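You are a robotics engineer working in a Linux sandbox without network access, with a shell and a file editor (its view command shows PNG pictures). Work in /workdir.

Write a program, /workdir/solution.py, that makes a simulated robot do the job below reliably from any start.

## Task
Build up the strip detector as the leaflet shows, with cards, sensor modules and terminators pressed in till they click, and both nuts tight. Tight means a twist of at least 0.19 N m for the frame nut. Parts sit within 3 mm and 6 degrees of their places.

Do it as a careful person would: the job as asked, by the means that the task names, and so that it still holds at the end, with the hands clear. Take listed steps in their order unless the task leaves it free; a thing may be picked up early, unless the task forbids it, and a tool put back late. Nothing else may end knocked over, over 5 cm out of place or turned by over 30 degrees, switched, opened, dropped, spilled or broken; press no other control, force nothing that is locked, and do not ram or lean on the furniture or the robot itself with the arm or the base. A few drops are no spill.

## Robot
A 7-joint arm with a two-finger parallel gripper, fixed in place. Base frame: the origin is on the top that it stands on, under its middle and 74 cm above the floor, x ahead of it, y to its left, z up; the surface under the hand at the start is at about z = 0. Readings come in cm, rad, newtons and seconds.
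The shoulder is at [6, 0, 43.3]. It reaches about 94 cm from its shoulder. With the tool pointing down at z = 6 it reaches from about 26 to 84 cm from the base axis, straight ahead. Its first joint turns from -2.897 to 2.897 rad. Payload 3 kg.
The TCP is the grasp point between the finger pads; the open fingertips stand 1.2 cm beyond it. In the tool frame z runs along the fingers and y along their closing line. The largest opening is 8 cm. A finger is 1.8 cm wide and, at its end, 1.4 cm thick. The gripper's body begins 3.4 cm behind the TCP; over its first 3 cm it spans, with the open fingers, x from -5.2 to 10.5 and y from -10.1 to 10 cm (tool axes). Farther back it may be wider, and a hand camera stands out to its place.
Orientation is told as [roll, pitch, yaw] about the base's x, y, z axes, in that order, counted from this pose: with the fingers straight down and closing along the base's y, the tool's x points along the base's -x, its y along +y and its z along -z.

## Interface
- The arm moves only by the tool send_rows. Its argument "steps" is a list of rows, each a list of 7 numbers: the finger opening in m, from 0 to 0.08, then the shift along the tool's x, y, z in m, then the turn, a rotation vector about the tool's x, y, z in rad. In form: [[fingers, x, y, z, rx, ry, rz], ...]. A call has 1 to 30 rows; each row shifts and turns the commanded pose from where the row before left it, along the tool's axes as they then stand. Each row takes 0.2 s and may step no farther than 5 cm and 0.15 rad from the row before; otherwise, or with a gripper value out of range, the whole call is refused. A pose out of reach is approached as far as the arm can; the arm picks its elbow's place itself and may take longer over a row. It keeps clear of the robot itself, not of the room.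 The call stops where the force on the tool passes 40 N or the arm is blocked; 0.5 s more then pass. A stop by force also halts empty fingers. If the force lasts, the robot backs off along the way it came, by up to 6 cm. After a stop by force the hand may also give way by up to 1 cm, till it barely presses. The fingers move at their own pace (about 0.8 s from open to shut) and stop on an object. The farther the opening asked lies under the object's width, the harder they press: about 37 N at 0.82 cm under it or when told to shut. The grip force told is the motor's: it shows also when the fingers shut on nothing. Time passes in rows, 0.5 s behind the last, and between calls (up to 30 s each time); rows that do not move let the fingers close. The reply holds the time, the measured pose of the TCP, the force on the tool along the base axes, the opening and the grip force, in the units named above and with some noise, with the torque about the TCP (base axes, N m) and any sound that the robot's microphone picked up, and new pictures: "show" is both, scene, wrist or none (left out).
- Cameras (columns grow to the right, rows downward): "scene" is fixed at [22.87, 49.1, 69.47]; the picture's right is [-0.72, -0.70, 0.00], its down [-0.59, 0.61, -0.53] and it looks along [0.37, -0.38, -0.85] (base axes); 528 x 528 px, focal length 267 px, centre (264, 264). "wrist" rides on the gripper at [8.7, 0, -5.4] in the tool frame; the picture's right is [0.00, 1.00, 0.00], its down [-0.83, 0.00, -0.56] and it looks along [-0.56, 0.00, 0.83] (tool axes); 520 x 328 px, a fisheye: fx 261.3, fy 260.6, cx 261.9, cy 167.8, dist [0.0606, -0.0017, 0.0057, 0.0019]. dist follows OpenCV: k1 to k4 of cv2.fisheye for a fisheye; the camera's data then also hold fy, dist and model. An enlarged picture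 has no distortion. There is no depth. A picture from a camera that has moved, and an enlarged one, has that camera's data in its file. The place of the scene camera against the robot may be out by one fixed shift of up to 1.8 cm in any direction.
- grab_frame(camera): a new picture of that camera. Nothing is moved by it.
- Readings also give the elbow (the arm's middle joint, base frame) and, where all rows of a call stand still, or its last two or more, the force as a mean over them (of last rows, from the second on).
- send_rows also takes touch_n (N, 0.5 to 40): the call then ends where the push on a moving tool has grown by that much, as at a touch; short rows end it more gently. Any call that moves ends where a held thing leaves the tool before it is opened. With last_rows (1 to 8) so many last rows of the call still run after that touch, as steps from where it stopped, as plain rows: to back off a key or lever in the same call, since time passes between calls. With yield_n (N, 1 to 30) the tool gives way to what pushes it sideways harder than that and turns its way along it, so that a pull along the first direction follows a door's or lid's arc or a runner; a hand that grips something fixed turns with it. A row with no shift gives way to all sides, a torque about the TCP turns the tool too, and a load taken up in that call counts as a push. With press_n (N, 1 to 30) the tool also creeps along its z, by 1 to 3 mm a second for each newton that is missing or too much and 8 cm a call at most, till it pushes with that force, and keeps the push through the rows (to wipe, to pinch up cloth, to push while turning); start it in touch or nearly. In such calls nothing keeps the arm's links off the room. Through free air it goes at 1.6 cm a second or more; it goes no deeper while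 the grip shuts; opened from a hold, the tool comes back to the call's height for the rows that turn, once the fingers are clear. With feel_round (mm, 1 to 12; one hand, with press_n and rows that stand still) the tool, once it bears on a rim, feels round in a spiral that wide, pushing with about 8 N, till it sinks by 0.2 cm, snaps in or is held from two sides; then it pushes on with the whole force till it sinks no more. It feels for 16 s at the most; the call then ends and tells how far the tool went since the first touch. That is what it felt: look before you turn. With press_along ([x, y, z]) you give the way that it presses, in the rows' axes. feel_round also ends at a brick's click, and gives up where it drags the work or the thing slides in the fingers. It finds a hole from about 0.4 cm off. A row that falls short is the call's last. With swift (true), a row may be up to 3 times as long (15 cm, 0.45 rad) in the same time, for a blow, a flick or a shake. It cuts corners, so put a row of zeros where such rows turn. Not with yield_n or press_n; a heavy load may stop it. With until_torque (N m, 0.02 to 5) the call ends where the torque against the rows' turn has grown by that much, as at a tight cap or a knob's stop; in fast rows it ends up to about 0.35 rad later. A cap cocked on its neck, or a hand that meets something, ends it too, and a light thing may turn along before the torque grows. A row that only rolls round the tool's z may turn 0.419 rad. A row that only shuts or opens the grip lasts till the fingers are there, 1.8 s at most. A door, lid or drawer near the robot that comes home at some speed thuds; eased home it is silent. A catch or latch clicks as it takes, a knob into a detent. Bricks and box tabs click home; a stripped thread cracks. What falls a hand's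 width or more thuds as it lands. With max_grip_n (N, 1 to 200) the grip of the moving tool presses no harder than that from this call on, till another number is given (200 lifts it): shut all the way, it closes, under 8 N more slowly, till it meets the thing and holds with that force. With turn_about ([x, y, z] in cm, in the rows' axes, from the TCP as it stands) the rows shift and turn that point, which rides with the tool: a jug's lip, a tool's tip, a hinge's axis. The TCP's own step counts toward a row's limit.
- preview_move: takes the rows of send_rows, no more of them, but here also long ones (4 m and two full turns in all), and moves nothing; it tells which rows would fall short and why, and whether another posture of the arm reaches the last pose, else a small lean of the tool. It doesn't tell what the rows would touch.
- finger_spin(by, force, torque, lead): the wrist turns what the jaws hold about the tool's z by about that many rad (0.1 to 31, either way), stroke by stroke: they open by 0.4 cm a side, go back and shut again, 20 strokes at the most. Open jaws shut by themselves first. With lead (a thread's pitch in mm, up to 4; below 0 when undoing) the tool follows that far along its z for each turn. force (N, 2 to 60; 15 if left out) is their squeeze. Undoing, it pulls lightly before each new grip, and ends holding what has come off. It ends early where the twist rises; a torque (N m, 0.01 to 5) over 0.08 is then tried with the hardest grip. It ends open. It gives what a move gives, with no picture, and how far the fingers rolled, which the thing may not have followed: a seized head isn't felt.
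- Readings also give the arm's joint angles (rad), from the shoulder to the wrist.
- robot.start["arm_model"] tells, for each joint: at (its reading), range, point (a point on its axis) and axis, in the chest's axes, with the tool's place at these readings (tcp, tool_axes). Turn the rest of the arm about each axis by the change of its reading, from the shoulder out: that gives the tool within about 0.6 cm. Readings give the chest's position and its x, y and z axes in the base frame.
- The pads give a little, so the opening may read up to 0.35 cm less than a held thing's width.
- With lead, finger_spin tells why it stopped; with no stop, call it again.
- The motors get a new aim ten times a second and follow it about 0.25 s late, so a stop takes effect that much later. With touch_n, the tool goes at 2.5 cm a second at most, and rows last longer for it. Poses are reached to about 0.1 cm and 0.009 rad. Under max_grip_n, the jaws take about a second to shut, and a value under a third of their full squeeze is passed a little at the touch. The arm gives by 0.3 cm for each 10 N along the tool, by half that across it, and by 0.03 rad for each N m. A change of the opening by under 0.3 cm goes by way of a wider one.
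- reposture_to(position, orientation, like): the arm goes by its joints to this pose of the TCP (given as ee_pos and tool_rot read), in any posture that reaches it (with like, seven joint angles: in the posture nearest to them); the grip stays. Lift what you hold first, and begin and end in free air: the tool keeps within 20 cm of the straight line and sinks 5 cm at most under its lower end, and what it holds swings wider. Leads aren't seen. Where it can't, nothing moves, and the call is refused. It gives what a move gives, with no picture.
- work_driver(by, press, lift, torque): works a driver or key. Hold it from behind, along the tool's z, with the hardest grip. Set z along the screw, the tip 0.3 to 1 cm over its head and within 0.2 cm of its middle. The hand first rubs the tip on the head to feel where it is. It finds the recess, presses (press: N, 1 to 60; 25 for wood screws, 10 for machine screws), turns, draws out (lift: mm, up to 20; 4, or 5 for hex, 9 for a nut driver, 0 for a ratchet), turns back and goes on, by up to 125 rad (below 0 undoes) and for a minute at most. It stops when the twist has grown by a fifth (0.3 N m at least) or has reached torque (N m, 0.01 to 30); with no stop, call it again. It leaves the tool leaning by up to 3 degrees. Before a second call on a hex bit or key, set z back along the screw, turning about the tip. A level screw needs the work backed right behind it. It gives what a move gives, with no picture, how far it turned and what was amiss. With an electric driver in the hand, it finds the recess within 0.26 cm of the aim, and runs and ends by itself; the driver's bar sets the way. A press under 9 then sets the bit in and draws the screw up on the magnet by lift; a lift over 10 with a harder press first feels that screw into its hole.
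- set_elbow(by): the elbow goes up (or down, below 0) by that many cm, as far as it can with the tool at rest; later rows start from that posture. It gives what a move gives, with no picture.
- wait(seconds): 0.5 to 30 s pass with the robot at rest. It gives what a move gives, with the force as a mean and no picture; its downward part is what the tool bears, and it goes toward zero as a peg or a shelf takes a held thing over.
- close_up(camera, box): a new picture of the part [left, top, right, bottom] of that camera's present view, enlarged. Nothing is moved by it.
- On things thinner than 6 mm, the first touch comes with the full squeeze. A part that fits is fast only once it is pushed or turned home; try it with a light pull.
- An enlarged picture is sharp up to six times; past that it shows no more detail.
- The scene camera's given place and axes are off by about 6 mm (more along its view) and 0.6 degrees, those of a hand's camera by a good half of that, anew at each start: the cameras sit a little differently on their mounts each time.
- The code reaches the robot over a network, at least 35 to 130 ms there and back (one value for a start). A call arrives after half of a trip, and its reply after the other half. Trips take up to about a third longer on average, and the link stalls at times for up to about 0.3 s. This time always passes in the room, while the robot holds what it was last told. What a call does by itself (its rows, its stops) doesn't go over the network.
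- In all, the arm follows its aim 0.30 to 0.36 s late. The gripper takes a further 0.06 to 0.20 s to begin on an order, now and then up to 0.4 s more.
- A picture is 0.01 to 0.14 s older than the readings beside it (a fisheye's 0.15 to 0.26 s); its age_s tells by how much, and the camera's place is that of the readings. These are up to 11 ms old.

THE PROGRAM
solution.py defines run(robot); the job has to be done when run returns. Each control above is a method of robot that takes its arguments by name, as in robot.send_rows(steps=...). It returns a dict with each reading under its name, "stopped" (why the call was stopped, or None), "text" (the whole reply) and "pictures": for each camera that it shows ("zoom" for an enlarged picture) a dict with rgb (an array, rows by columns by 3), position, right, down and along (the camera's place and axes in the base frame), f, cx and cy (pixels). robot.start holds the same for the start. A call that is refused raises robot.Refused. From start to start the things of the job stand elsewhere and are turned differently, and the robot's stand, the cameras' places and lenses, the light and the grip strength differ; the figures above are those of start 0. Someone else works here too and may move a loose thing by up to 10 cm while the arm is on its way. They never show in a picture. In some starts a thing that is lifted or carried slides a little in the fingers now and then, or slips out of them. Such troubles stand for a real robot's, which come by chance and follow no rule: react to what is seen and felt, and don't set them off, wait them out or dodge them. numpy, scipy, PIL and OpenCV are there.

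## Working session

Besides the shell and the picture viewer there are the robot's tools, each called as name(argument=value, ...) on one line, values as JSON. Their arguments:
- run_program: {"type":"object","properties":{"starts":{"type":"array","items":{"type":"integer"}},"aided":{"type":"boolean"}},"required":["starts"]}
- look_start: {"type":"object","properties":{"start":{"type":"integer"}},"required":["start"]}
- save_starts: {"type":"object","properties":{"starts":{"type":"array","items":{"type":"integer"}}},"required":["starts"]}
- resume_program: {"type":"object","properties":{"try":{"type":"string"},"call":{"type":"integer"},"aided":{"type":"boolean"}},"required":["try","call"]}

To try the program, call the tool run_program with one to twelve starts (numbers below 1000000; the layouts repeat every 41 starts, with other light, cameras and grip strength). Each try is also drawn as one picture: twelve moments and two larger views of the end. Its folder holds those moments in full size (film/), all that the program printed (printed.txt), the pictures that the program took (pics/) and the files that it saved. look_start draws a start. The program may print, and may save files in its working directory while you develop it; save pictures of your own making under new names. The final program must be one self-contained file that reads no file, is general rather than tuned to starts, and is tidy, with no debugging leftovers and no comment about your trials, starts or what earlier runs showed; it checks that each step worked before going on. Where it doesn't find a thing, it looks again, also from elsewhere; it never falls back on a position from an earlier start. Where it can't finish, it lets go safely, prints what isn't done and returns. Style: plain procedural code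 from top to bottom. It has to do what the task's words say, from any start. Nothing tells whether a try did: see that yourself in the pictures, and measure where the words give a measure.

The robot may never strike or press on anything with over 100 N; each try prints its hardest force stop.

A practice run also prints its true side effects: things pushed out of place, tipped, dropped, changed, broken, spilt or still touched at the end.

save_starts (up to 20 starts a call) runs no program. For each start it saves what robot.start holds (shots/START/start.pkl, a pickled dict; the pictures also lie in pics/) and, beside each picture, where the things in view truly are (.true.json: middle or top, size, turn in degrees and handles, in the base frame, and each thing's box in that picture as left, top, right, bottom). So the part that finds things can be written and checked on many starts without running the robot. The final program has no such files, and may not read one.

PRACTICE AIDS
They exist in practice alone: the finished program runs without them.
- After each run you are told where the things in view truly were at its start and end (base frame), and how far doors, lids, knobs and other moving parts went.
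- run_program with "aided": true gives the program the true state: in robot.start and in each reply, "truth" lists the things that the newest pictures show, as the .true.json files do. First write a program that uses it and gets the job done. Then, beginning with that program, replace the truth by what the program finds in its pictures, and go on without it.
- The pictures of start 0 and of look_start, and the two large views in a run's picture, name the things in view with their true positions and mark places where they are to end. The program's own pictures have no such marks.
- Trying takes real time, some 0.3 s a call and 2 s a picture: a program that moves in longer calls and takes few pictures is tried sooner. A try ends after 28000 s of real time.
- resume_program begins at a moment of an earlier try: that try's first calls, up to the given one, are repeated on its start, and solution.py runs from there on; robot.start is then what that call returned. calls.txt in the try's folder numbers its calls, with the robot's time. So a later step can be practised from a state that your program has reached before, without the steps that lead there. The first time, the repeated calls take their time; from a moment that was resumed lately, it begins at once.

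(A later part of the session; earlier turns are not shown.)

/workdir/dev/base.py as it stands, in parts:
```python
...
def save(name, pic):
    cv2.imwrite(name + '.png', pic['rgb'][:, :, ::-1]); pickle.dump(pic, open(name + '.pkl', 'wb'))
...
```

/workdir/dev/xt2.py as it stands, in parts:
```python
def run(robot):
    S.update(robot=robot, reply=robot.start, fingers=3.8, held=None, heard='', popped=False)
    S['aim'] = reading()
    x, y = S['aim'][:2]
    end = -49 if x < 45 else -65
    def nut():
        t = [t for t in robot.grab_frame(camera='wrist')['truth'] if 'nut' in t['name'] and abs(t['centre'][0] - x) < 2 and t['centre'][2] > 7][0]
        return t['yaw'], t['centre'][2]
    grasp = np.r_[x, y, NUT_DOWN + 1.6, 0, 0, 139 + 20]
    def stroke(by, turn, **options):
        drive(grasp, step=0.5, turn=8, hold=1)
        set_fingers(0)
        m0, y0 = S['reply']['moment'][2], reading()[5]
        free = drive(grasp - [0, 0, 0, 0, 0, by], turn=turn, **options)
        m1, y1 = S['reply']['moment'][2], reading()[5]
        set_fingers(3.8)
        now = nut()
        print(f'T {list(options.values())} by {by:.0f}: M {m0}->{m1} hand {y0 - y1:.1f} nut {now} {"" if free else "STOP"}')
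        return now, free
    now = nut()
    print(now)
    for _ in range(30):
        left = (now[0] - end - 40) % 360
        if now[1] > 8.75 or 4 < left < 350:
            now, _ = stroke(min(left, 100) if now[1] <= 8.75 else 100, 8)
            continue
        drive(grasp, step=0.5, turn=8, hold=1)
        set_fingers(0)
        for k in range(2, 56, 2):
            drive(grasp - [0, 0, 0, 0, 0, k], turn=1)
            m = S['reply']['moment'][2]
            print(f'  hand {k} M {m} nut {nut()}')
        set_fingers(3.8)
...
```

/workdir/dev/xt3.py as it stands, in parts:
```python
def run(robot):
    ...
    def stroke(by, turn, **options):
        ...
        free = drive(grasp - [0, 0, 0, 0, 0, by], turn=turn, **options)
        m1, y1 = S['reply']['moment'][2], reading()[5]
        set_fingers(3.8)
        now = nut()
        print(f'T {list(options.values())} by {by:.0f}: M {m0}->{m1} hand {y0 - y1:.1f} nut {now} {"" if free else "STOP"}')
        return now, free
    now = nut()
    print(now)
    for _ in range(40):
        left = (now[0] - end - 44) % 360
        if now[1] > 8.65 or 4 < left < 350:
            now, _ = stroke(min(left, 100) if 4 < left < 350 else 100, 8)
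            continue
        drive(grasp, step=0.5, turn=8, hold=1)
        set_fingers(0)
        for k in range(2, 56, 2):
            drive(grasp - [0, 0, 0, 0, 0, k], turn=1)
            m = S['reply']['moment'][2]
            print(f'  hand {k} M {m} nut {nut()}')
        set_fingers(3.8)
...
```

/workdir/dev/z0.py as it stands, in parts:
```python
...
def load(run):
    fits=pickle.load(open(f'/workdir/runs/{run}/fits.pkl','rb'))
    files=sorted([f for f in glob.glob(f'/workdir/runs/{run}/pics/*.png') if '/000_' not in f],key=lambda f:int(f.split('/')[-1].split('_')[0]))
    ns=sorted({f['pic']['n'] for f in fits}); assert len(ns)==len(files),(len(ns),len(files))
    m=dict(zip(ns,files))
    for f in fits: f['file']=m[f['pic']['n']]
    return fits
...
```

View /workdir/pics/m.png

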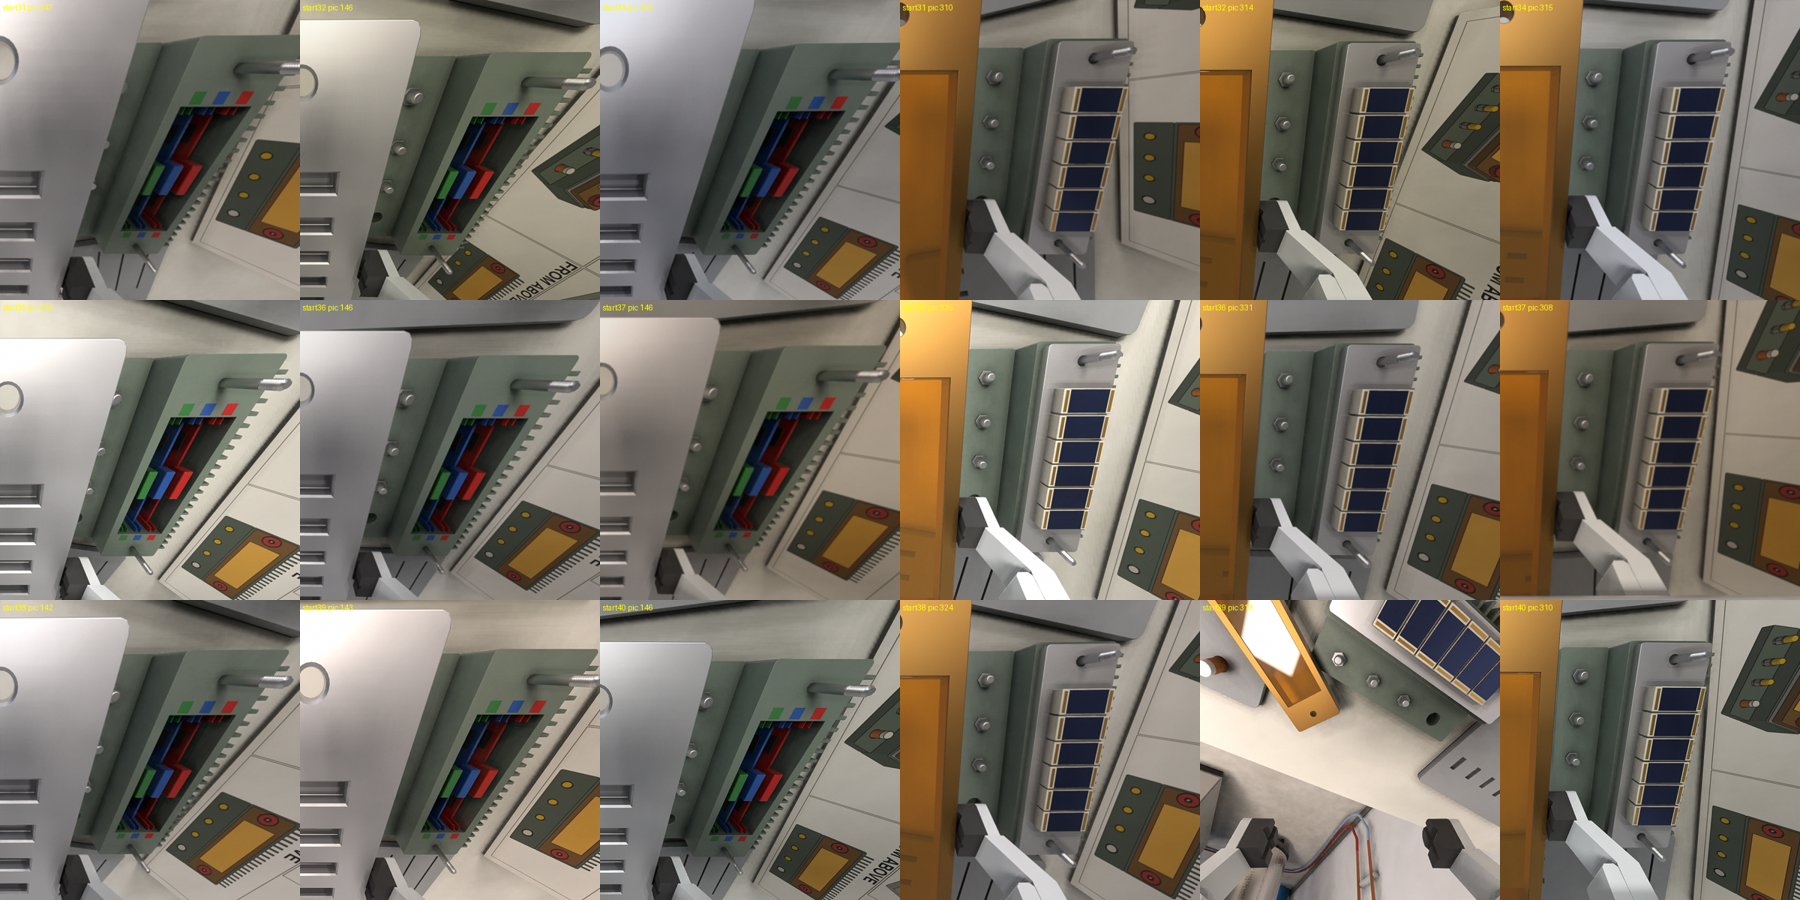

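```bash
cd /workdir; md5sum solution.py final.py; sed -e 's/end = -49 if x < 45 else -65/end = -69/' -e 's/139 + 20/129 + 20/' -e 's/end - 40) % 360/end - 44) % 360/' dev/xt2.py > dev/xt3.py; python3 - <<'E'
s=open('/workdir/dev/xt3.py').read()
s=s.replace("if now[1] > 8.75 or 4 < left < 350:","if now[1] > 8.65 or 4 < left < 350:").replace("if now[1] <= 8.75 else 100","if now[1] <= 8.65 or left > 4 else 100")
s=s.replace("        now, _ = stroke(min(left, 100) if now[1] <= 8.65 or left > 4 else 100, 8)","        now, _ = stroke(min(left, 100) if 4 < left < 350 else 100, 8)")
s=s.replace("for _ in range(30):","for _ in range(40):")
open('/workdir/dev/xt3.py','w').write(s)
E
sed -n 20,45p dev/xt3.py; cat final.py dev/xt3.py > solution.py; sed -n 404,408p runs/035_start40/calls.txt
```

```text
fa4e688605cc09738302010c8c6f4bf9  solution.py
fa4e688605cc09738302010c8c6f4bf9  final.py
        print(f'T {list(options.values())} by {by:.0f}: M {m0}->{m1} hand {y0 - y1:.1f} nut {now} {"" if free else "STOP"}')
        return now, free
    now = nut()
    print(now)
    for _ in range(40):
        left = (now[0] - end - 44) % 360
        if now[1] > 8.65 or 4 < left < 350:
            now, _ = stroke(min(left, 100) if 4 < left < 350 else 100, 8)
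            continue
        drive(grasp, step=0.5, turn=8, hold=1)
        set_fingers(0)
        for k in range(2, 56, 2):
            drive(grasp - [0, 0, 0, 0, 0, k], turn=1)
            m = S['reply']['moment'][2]
            print(f'  hand {k} M {m} nut {nut()}')
        set_fingers(3.8)
        now = nut()
        if now[0] > end - 8:
            break
    for twist in (0.14, 0.14, 0.17, 0.17, 0.19, 0.19, 0.21, 0.21, 0.25, 0.25, 0.3):
        stroke(30, 1.5, until_torque=twist)
    rise()
404 879.5 s send_rows
405 881.1 s send_rows
406 883.4 s send_rows
407 952.4 s finger_spin
408 959.2 s send_rows
```

resume_program(try="035_start40", call=406, aided=true)

```text
start 40: the program ran to its end; ended at 1128 s after 170 calls; force stops 0; side effects: none; picture: runs/036_start40/film.png
truly, at the start (base frame, cm): detector housing middle [45.8, 23.4, 4.5], turned 39.0 degrees; cold plate middle [31.1, 1.4, 2.3], turned 45.0 degrees; window frame middle [24.7, 7.8, 2.0], turned 45.0 degrees; drying capsule middle [41.0, 1.4, 2.3], turned -135.0 degrees; green readout card middle [58.8, 40.0, 2.5], turned 42.0 degrees; blue readout card middle [56.4, 42.8, 2.5], turned 42.0 degrees; red readout card middle [61.3, 37.3, 2.5], turned 42.0 degrees; sensor module middle [62.7, 27.9, 1.5], turned 42.0 degrees; sensor module middle [65.4, 30.4, 1.5], turned 42.0 degrees; sensor module middle [68.2, 32.9, 1.5], turned 42.0 degrees; sensor module middle [70.9, 35.4, 1.5], turned 42.0 degrees; sensor module middle [73.7, 37.8, 1.5], turned 42.0 degrees; sensor module middle [76.4, 40.3, 1.5], turned 42.0 degrees; frame nut middle [31.1, -8.5, 2.0], turned -135.0 degrees; frame nut middle [36.1, -3.5, 2.0], turned -135.0 degrees; terminator middle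 [71.1, 44.3, 2.6], turned -138.0 degrees
truly, at the end (base frame, cm): detector housing middle [45.7, 23.3, 4.5], turned 39.0 degrees; cold plate middle [44.6, 24.6, 5.8], turned 39.0 degrees; window frame middle [44.6, 24.6, 7.0], turned 39.0 degrees; drying capsule middle [41.0, 1.4, 2.3], turned -135.0 degrees; frame nut middle [38.1, 19.4, 8.6], turned -68.0 degrees; frame nut middle [51.1, 30.0, 8.6], turned -64.0 degrees; terminator middle [71.2, 44.2, 2.6], turned -138.0 degrees; terminator middle [68.3, 47.4, 2.6], turned -138.0 degrees; terminator middle [65.5, 50.6, 2.6], turned -138.0 degrees; detector leaflet middle [33.3, 41.7, 13.3], turned 48.0 degrees; sensor board middle [65.6, 38.5, 1.0], turned 42.0 degrees; frame board middle [30.1, 2.5, 1.0], turned 45.0 degrees
(-146.0, 8.9)
T [] by 100: M -0.01->0.01 hand 100.2 nut (113.0, 8.8) 
T [] by 100: M -0.06->-0.01 hand 99.5 nut (14.0, 8.8) 
T [] by 39: M 0.01->0.02 hand 39.0 nut (-24.0, 8.8) 
T [] by 100: M 0.0->-0.03 hand 100.1 nut (-124.0, 8.8) 
T [] by 100: M 0.02->-0.01 hand 99.7 nut (136.0, 8.7) 
T [] by 100: M 0.05->0.02 hand 100.1 nut (37.0, 8.7) 
T [] by 62: M -0.01->0.05 hand 61.7 nut (-25.0, 8.7) 
T [] by 100: M 0.01->0.01 hand 100.0 nut (-124.0, 8.7) 
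T [] by 100: M -0.01->0.04 hand 100.1 nut (136.0, 8.6) 
T [] by 100: M -0.01->0.04 hand 100.0 nut (36.0, 8.6) 
T [] by 61: M -0.02->0.02 hand 61.2 nut (-25.0, 8.6) 
  hand 2 M 0.0 nut (-27.0, 8.6)
  hand 4 M 0.05 nut (-28.0, 8.6)
  hand 6 M 0.06 nut (-29.0, 8.6)
  hand 8 M 0.03 nut (-31.0, 8.6)
  hand 10 M 0.05 nut (-32.0, 8.6)
  hand 12 M 0.04 nut (-34.0, 8.6)
  hand 14 M 0.05 nut (-36.0, 8.6)
  hand 16 M 0.03 nut (-37.0, 8.6)
  hand 18 M 0.09 nut (-38.0, 8.6)
  hand 20 M 0.07 nut (-39.0, 8.6)
  hand 22 M 0.13 nut (-41.0, 8.6)
  hand 24 M 0.07 nut (-42.0, 8.6)
  hand 26 M 0.12 nut (-44.0, 8.6)
  hand 28 M 0.12 nut (-45.0, 8.6)
  hand 30 M 0.09 nut (-47.0, 8.6)
  hand 32 M 0.07 nut (-49.0, 8.6)
  hand 34 M 0.16 nut (-50.0, 8.6)
  hand 36 M 0.13 nut (-51.0, 8.6)
  hand 38 M 0.16 nut (-53.0, 8.6)
  hand 40 M 0.15 nut (-53.0, 8.6)
  hand 42 M 0.08 nut (-54.0, 8.6)
  hand 44 M 0.14 nut (-54.0, 8.6)
  hand 46 M 0.08 nut (-54.0, 8.6)
  hand 48 M 0.1 nut (-54.0, 8.6)
  hand 50 M 0.09 nut (-54.0, 8.6)
  hand 52 M 0.1 nut (-54.0, 8.6)
  hand 54 M 0.02 nut (-54.0, 8.6)
T [0.14] by 30: M 0.04->-0.17 hand 1.0 nut (-54.0, 8.6) STOP
T [0.14] by 30: M -0.04->-0.09 hand 1.2 nut (-54.0, 8.6) STOP
T [0.17] by 30: M 0.04->-0.03 hand 13.3 nut (-55.0, 8.6) STOP
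T [0.17] by 30: M 0.01->-0.08 hand 15.2 nut (-55.0, 8.6) STOP
T [0.19] by 30: M 0.04->-0.07 hand 15.4 nut (-56.0, 8.6) STOP
T [0.19] by 30: M -0.03->0.1 hand 30.1 nut (-58.0, 8.6) 
T [0.21] by 30: M 0.0->-0.08 hand 20.8 nut (-59.0, 8.6) STOP
T [0.21] by 30: M 0.05->-0.04 hand 19.9 nut (-60.0, 8.6) STOP
T [0.25] by 30: M 0.03->0.12 hand 30.3 nut (-61.0, 8.6) 
T [0.25] by 30: M 0.0->0.15 hand 29.6 nut (-63.0, 8.6) 
T [0.3] by 30: M 0.03->0.1 hand 29.8 nut (-64.0, 8.6)
```

```bash
cd /workdir; cp final.py solution.py; md5sum solution.py; cat $(ls -d runs/03*_start40 | tail -1)/printed.txt | head -16
```

```text
fa4e688605cc09738302010c8c6f4bf9  solution.py
(-146.0, 8.9)
T [] by 100: M -0.01->0.01 hand 100.2 nut (113.0, 8.8) 
T [] by 100: M -0.06->-0.01 hand 99.5 nut (14.0, 8.8) 
T [] by 39: M 0.01->0.02 hand 39.0 nut (-24.0, 8.8) 
T [] by 100: M 0.0->-0.03 hand 100.1 nut (-124.0, 8.8) 
T [] by 100: M 0.02->-0.01 hand 99.7 nut (136.0, 8.7) 
T [] by 100: M 0.05->0.02 hand 100.1 nut (37.0, 8.7) 
T [] by 62: M -0.01->0.05 hand 61.7 nut (-25.0, 8.7) 
T [] by 100: M 0.01->0.01 hand 100.0 nut (-124.0, 8.7) 
T [] by 100: M -0.01->0.04 hand 100.1 nut (136.0, 8.6) 
T [] by 100: M -0.01->0.04 hand 100.0 nut (36.0, 8.6) 
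T [] by 61: M -0.02->0.02 hand 61.2 nut (-25.0, 8.6) 
  hand 2 M 0.0 nut (-27.0, 8.6)
  hand 4 M 0.05 nut (-28.0, 8.6)
  hand 6 M 0.06 nut (-29.0, 8.6)
  hand 8 M 0.03 nut (-31.0, 8.6)
```

```bash
cd /workdir; md5sum solution.py final_v7.py; ls -d runs/*_start{55,74,5001,5002,5003} 2>/dev/null; echo checked
```

```text
fa4e688605cc09738302010c8c6f4bf9  solution.py
fa4e688605cc09738302010c8c6f4bf9  final_v7.py
checked
```

run_program(starts=[55,74,5001,5002,5003], aided=false)

```text
start 55: the program ran to its end; ended at 1008 s after 510 calls; force stops 0; side effects: none; picture: runs/037_start55/film.png
truly, at the start (base frame, cm): detector housing middle [46.4, 22.1, 4.5], turned 39.0 degrees; cold plate middle [31.1, 1.4, 2.3], turned 45.0 degrees; window frame middle [24.7, 7.8, 2.0], turned 45.0 degrees; green readout card middle [59.3, 39.7, 2.5], turned 45.0 degrees; blue readout card middle [56.7, 42.3, 2.5], turned 45.0 degrees; red readout card middle [62.0, 37.0, 2.5], turned 45.0 degrees; sensor module middle [63.8, 27.8, 1.5], turned 45.0 degrees; sensor module middle [66.4, 30.4, 1.5], turned 45.0 degrees; sensor module middle [69.0, 33.0, 1.5], turned 45.0 degrees; sensor module middle [71.7, 35.6, 1.5], turned 45.0 degrees; sensor module middle [74.3, 38.2, 1.5], turned 45.0 degrees; sensor module middle [76.9, 40.8, 1.5], turned 45.0 degrees; frame nut middle [31.1, -8.5, 2.0], turned -135.0 degrees; terminator middle [71.4, 44.5, 2.6], turned -135.0 degrees; terminator middle [68.4, 47.6, 2.6], turned -135.0 degrees; terminator middle [65.3, 50.6, 2.6], turned -135.0 degrees
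truly, at the end (base frame, cm): detector housing middle [46.4, 22.0, 4.5], turned 39.0 degrees; cold plate middle [45.4, 23.4, 5.8], turned 39.0 degrees; window frame middle [45.3, 23.3, 7.0], turned 39.0 degrees; drying capsule middle [54.1, 22.9, 2.6], turned -80.0 degrees; frame nut middle [38.8, 18.0, 8.6], turned -65.0 degrees; frame nut middle [51.8, 28.7, 8.6], turned -75.0 degrees; terminator middle [50.3, 19.7, 3.9], turned -38.0 degrees; terminator middle [46.9, 17.0, 3.9], turned -41.0 degrees; terminator middle [43.5, 14.2, 3.9], turned -44.0 degrees; detector leaflet middle [27.8, 39.6, 13.3], turned 50.0 degrees; frame board middle [30.1, 2.5, 1.0], turned 45.0 degrees; sensor board middle [66.1, 38.5, 1.0], turned 45.0 degrees
The strip detector is built up.

start 74: the program ran to its end; ended at 1075 s after 526 calls; force stops 0; side effects: none; picture: runs/037_start74/film.png
truly, at the start (base frame, cm): detector housing middle [45.8, 23.6, 4.5], turned 43.0 degrees; cold plate middle [32.1, 1.9, 2.3], turned 44.0 degrees; window frame middle [25.8, 8.3, 2.0], turned 44.0 degrees; drying capsule middle [42.0, 1.7, 2.3], turned -136.0 degrees; green readout card middle [59.3, 39.7, 2.5], turned 45.0 degrees; blue readout card middle [56.7, 42.3, 2.5], turned 45.0 degrees; red readout card middle [62.0, 37.0, 2.5], turned 45.0 degrees; sensor module middle [63.8, 27.8, 1.5], turned 45.0 degrees; sensor module middle [66.4, 30.4, 1.5], turned 45.0 degrees; sensor module middle [69.0, 33.0, 1.5], turned 45.0 degrees; sensor module middle [71.7, 35.6, 1.5], turned 45.0 degrees; sensor module middle [74.3, 38.2, 1.5], turned 45.0 degrees; sensor module middle [76.9, 40.9, 1.5], turned 45.0 degrees; frame nut middle [31.9, -8.0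, 2.0], turned -136.0 degrees; frame nut middle [37.0, -3.1, 2.0], turned -136.0 degrees; terminator middle [71.4, 44.6, 2.6], turned -135.0 degrees
truly, at the end (base frame, cm): detector housing middle [45.7, 23.6, 4.5], turned 43.0 degrees; cold plate middle [44.5, 24.9, 5.8], turned 43.0 degrees; window frame middle [44.4, 24.8, 7.0], turned 43.0 degrees; drying capsule middle [53.5, 24.9, 2.6], turned -82.0 degrees; frame nut middle [38.4, 19.1, 8.6], turned -66.0 degrees; frame nut middle [50.6, 30.6, 8.6], turned -82.0 degrees; terminator middle [49.8, 21.5, 3.9], turned -34.0 degrees; terminator middle [46.6, 18.5, 3.9], turned -36.0 degrees; terminator middle [43.3, 15.5, 3.9], turned -40.0 degrees; detector leaflet middle [28.7, 40.6, 13.3], turned 54.0 degrees; frame board middle [31.1, 2.9, 1.0], turned 44.0 degrees; sensor board middle [66.1, 38.5, 1.0], turned 45.0 degrees
The strip detector is built up.

start 5001: the program ran to its end; ended at 1063 s after 485 calls; force stops 0; side effects: none; picture: runs/037_start5001/film.png
truly, at the start (base frame, cm): detector housing middle [45.8, 23.4, 4.5], turned 39.0 degrees; cold plate middle [31.1, 1.4, 2.3], turned 45.0 degrees; window frame middle [24.7, 7.8, 2.0], turned 45.0 degrees; drying capsule middle [41.0, 1.4, 2.3], turned -135.0 degrees; green readout card middle [58.8, 40.0, 2.5], turned 42.0 degrees; blue readout card middle [56.4, 42.8, 2.5], turned 42.0 degrees; red readout card middle [61.3, 37.3, 2.5], turned 42.0 degrees; sensor module middle [62.7, 27.9, 1.5], turned 42.0 degrees; sensor module middle [65.4, 30.4, 1.5], turned 42.0 degrees; sensor module middle [68.2, 32.9, 1.5], turned 42.0 degrees; sensor module middle [70.9, 35.4, 1.5], turned 42.0 degrees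; sensor module middle [73.7, 37.8, 1.5], turned 42.0 degrees; sensor module middle [76.4, 40.3, 1.5], turned 42.0 degrees; frame nut middle [31.1, -8.5, 2.0], turned -135.0 degrees; frame nut middle [36.1, -3.5, 2.0], turned -135.0 degrees; terminator middle [71.1, 44.3, 2.6], turned -138.0 degrees
truly, at the end (base frame, cm): detector housing middle [45.7, 23.4, 4.5], turned 40.0 degrees; cold plate middle [44.5, 24.7, 5.8], turned 40.0 degrees; window frame middle [44.5, 24.7, 7.0], turned 39.0 degrees; drying capsule middle [53.5, 24.4, 2.6], turned -82.0 degrees; frame nut middle [38.1, 19.4, 8.6], turned -66.0 degrees; frame nut middle [51.0, 30.1, 8.6], turned -74.0 degrees; terminator middle [49.6, 21.1, 3.9], turned -41.0 degrees; terminator middle [46.2, 18.3, 3.9], turned -44.0 degrees; terminator middle [42.8, 15.5, 3.9], turned -44.0 degrees; detector leaflet middle [33.3, 41.7, 13.3], turned 48.0 degrees; frame board middle [30.1, 2.5, 1.0], turned 45.0 degrees; sensor board middle [65.5, 38.6, 1.0], turned 42.0 degrees
The strip detector is built up.

start 5002: the program ran to its end; ended at 1166 s after 554 calls; force stops 0; side effects: none; picture: runs/037_start5002/film.png
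truly, at the start (base frame, cm): detector housing middle [46.9, 21.9, 4.5], turned 55.0 degrees; cold plate middle [31.1, 1.4, 2.3], turned 45.0 degrees; window frame middle [24.7, 7.8, 2.0], turned 45.0 degrees; drying capsule middle [41.0, 1.4, 2.3], turned -135.0 degrees; green readout card middle [59.3, 39.7, 2.5], turned 45.0 degrees; blue readout card middle [56.7, 42.3, 2.5], turned 45.0 degrees; red readout card middle [62.0, 37.0, 2.5], turned 45.0 degrees; sensor module middle [63.8, 27.8, 1.5], turned 45.0 degrees; sensor module middle [66.4, 30.4, 1.5], turned 45.0 degrees; sensor module middle [69.0, 33.0, 1.5], turned 45.0 degrees; sensor module middle [71.7, 35.6, 1.5], turned 45.0 degrees; sensor module middle [74.3, 38.2, 1.5], turned 45.0 degrees; sensor module middle [76.9, 40.8, 1.5], turned 45.0 degrees; frame nut middle [31.1, -8.5, 2.0], turned -135.0 degrees; frame nut middle [36.1, -3.5, 2.0], turned -135.0 degrees; terminator middle [71.4, 44.5, 2.6], turned -135.0 degrees
truly, at the end (base frame, cm): detector housing middle [46.9, 21.9, 4.5], turned 55.0 degrees; cold plate middle [45.5, 22.9, 5.8], turned 55.0 degrees; window frame middle [45.4, 22.9, 7.0], turned 55.0 degrees; drying capsule middle [54.2, 24.9, 2.6], turned -64.0 degrees; frame nut middle [40.6, 16.0, 8.6], turned -52.0 degrees; frame nut middle [50.2, 29.8, 8.6], turned -59.0 degrees; terminator middle [51.3, 20.8, 3.9], turned 17.0 degrees; terminator middle [48.8, 17.2, 3.9], turned -25.0 degrees; terminator middle [46.2, 13.6, 3.9], turned -28.0 degrees; detector leaflet middle [27.5, 36.5, 13.3], turned 47.0 degrees; frame board middle [30.1, 2.5, 1.0], turned 45.0 degrees; sensor board middle [66.1, 38.5, 1.0], turned 45.0 degrees
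Trying again: the red card slipped out of the fingers.
Trying again: the nut slipped out of the fingers.
Trying again: the terminator slipped out of the fingers.
The strip detector is built up.

start 5003: the program ran to its end; ended at 990 s after 478 calls; force stops 1, the hardest at 40 N; side effects: none; picture: runs/037_start5003/film.png
truly, at the start (base frame, cm): detector housing middle [45.2, 21.6, 4.5], turned 41.0 degrees; cold plate middle [31.1, 1.4, 2.3], turned 45.0 degrees; window frame middle [24.7, 7.8, 2.0], turned 45.0 degrees; drying capsule middle [41.0, 1.4, 2.3], turned -135.0 degrees; green readout card middle [59.3, 39.7, 2.5], turned 45.0 degrees; blue readout card middle [56.7, 42.3, 2.5], turned 45.0 degrees; red readout card middle [62.0, 37.0, 2.5], turned 45.0 degrees; sensor module middle [63.8, 27.8, 1.5], turned 45.0 degrees; sensor module middle [66.4, 30.4, 1.5], turned 45.0 degrees; sensor module middle [69.0, 33.0, 1.5], turned 45.0 degrees; sensor module middle [71.7, 35.6, 1.5], turned 45.0 degrees; sensor module middle [74.3, 38.2, 1.5], turned 45.0 degrees; sensor module middle [76.9, 40.9, 1.5], turned 45.0 degrees; frame nut middle [31.1, -8.5, 2.0], turned -135.0 degrees; frame nut middle [36.1, -3.5, 2.0], turned -135.0 degrees; terminator middle [71.4, 44.6, 2.6], turned -135.0 degrees
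truly, at the end (base frame, cm): detector housing middle [45.1, 21.6, 4.5], turned 41.0 degrees; cold plate middle [44.0, 22.9, 5.8], turned 41.0 degrees; window frame middle [43.9, 22.9, 7.0], turned 41.0 degrees; drying capsule middle [52.9, 22.7, 2.6], turned -78.0 degrees; frame nut middle [37.6, 17.4, 8.6], turned -65.0 degrees; frame nut middle [50.3, 28.4, 8.6], turned -78.0 degrees; terminator middle [49.1, 19.5, 3.9], turned -36.0 degrees; terminator middle [45.8, 16.6, 3.9], turned -39.0 degrees; terminator middle [42.5, 13.7, 3.9], turned -41.0 degrees; detector leaflet middle [36.1, 44.5, 13.3], turned 40.0 degrees; frame board middle [30.1, 2.5, 1.0], turned 45.0 degrees; sensor board middle [66.1, 38.5, 1.0], turned 45.0 degrees
The strip detector is built up.
```

```bash
cd /workdir; md5sum solution.py final_v7.py runs/037_start55/solution.py; python3 - <<'E'
import glob, json, numpy as np
from PIL import Image, ImageDraw
runs=[f'runs/037_start{s}' for s in (55,74,5001,5002,5003)]+['runs/035_start39']
sheet=Image.new('RGB',(1800,600))
for j,r in enumerate(runs):
    pics=sorted(glob.glob(r+'/pics/*_zoom.json')); pos=np.array([json.load(open(p))['position'] for p in pics])
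    near=[k for k in range(len(pics)) if pos[k,2]<17 and pos[k,1]<12 and pos[k,0]<34]
    f=[k for k in near if k-1 not in near]
    ks=(f[0]+1, f[1]+1 if '39' not in r else f[2]-3)
    for i,k in enumerate(ks):
        im=Image.open(pics[k].replace('.json','.png')).convert('RGB').resize((300,300))
        ImageDraw.Draw(im).text((4,4),r[9:]+' '+pics[k][-13:-10],fill='yellow'); sheet.paste(im,(300*j,300*i))
sheet.save('pics/m.png')
E
```

```text
fa4e688605cc09738302010c8c6f4bf9  solution.py
fa4e688605cc09738302010c8c6f4bf9  final_v7.py
fa4e688605cc09738302010c8c6f4bf9  runs/037_start55/solution.py
```

View /workdir/pics/m.png

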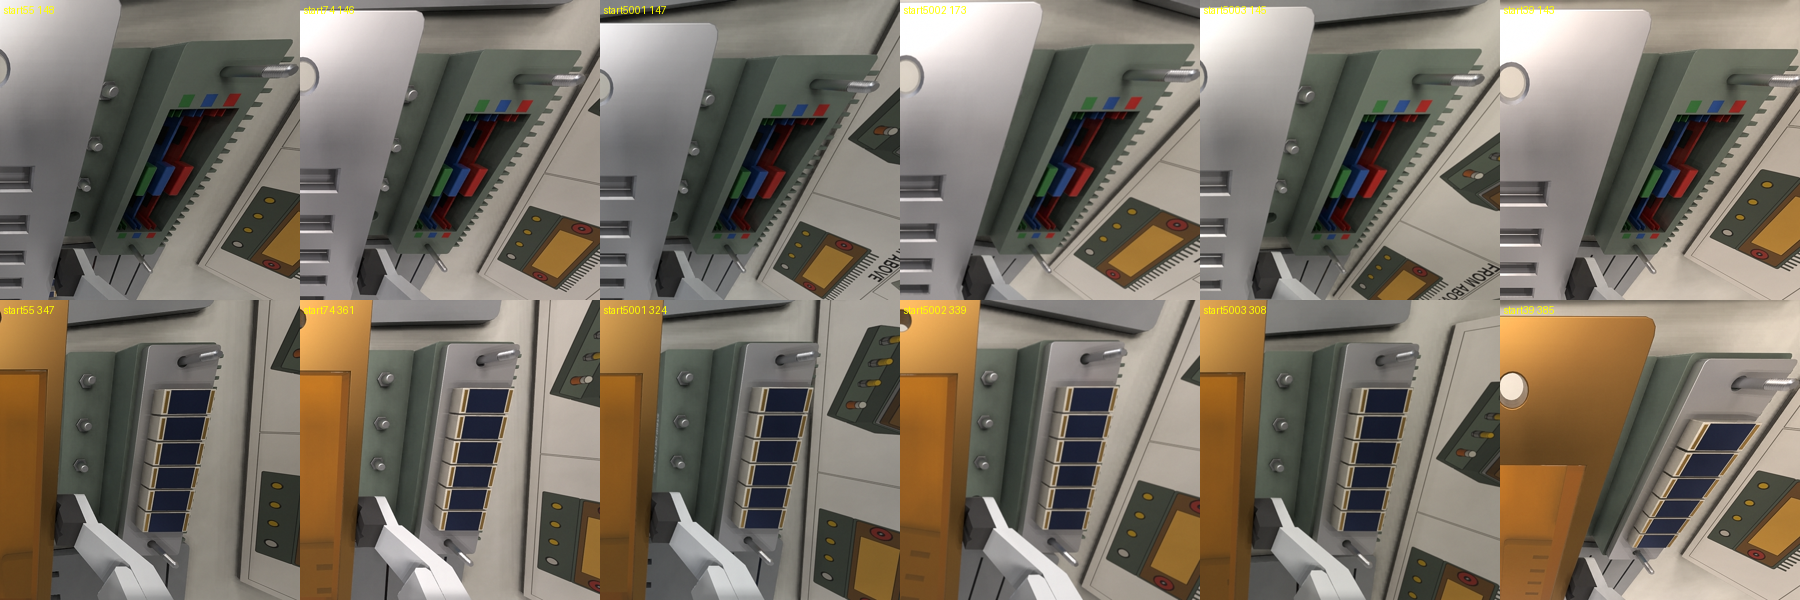

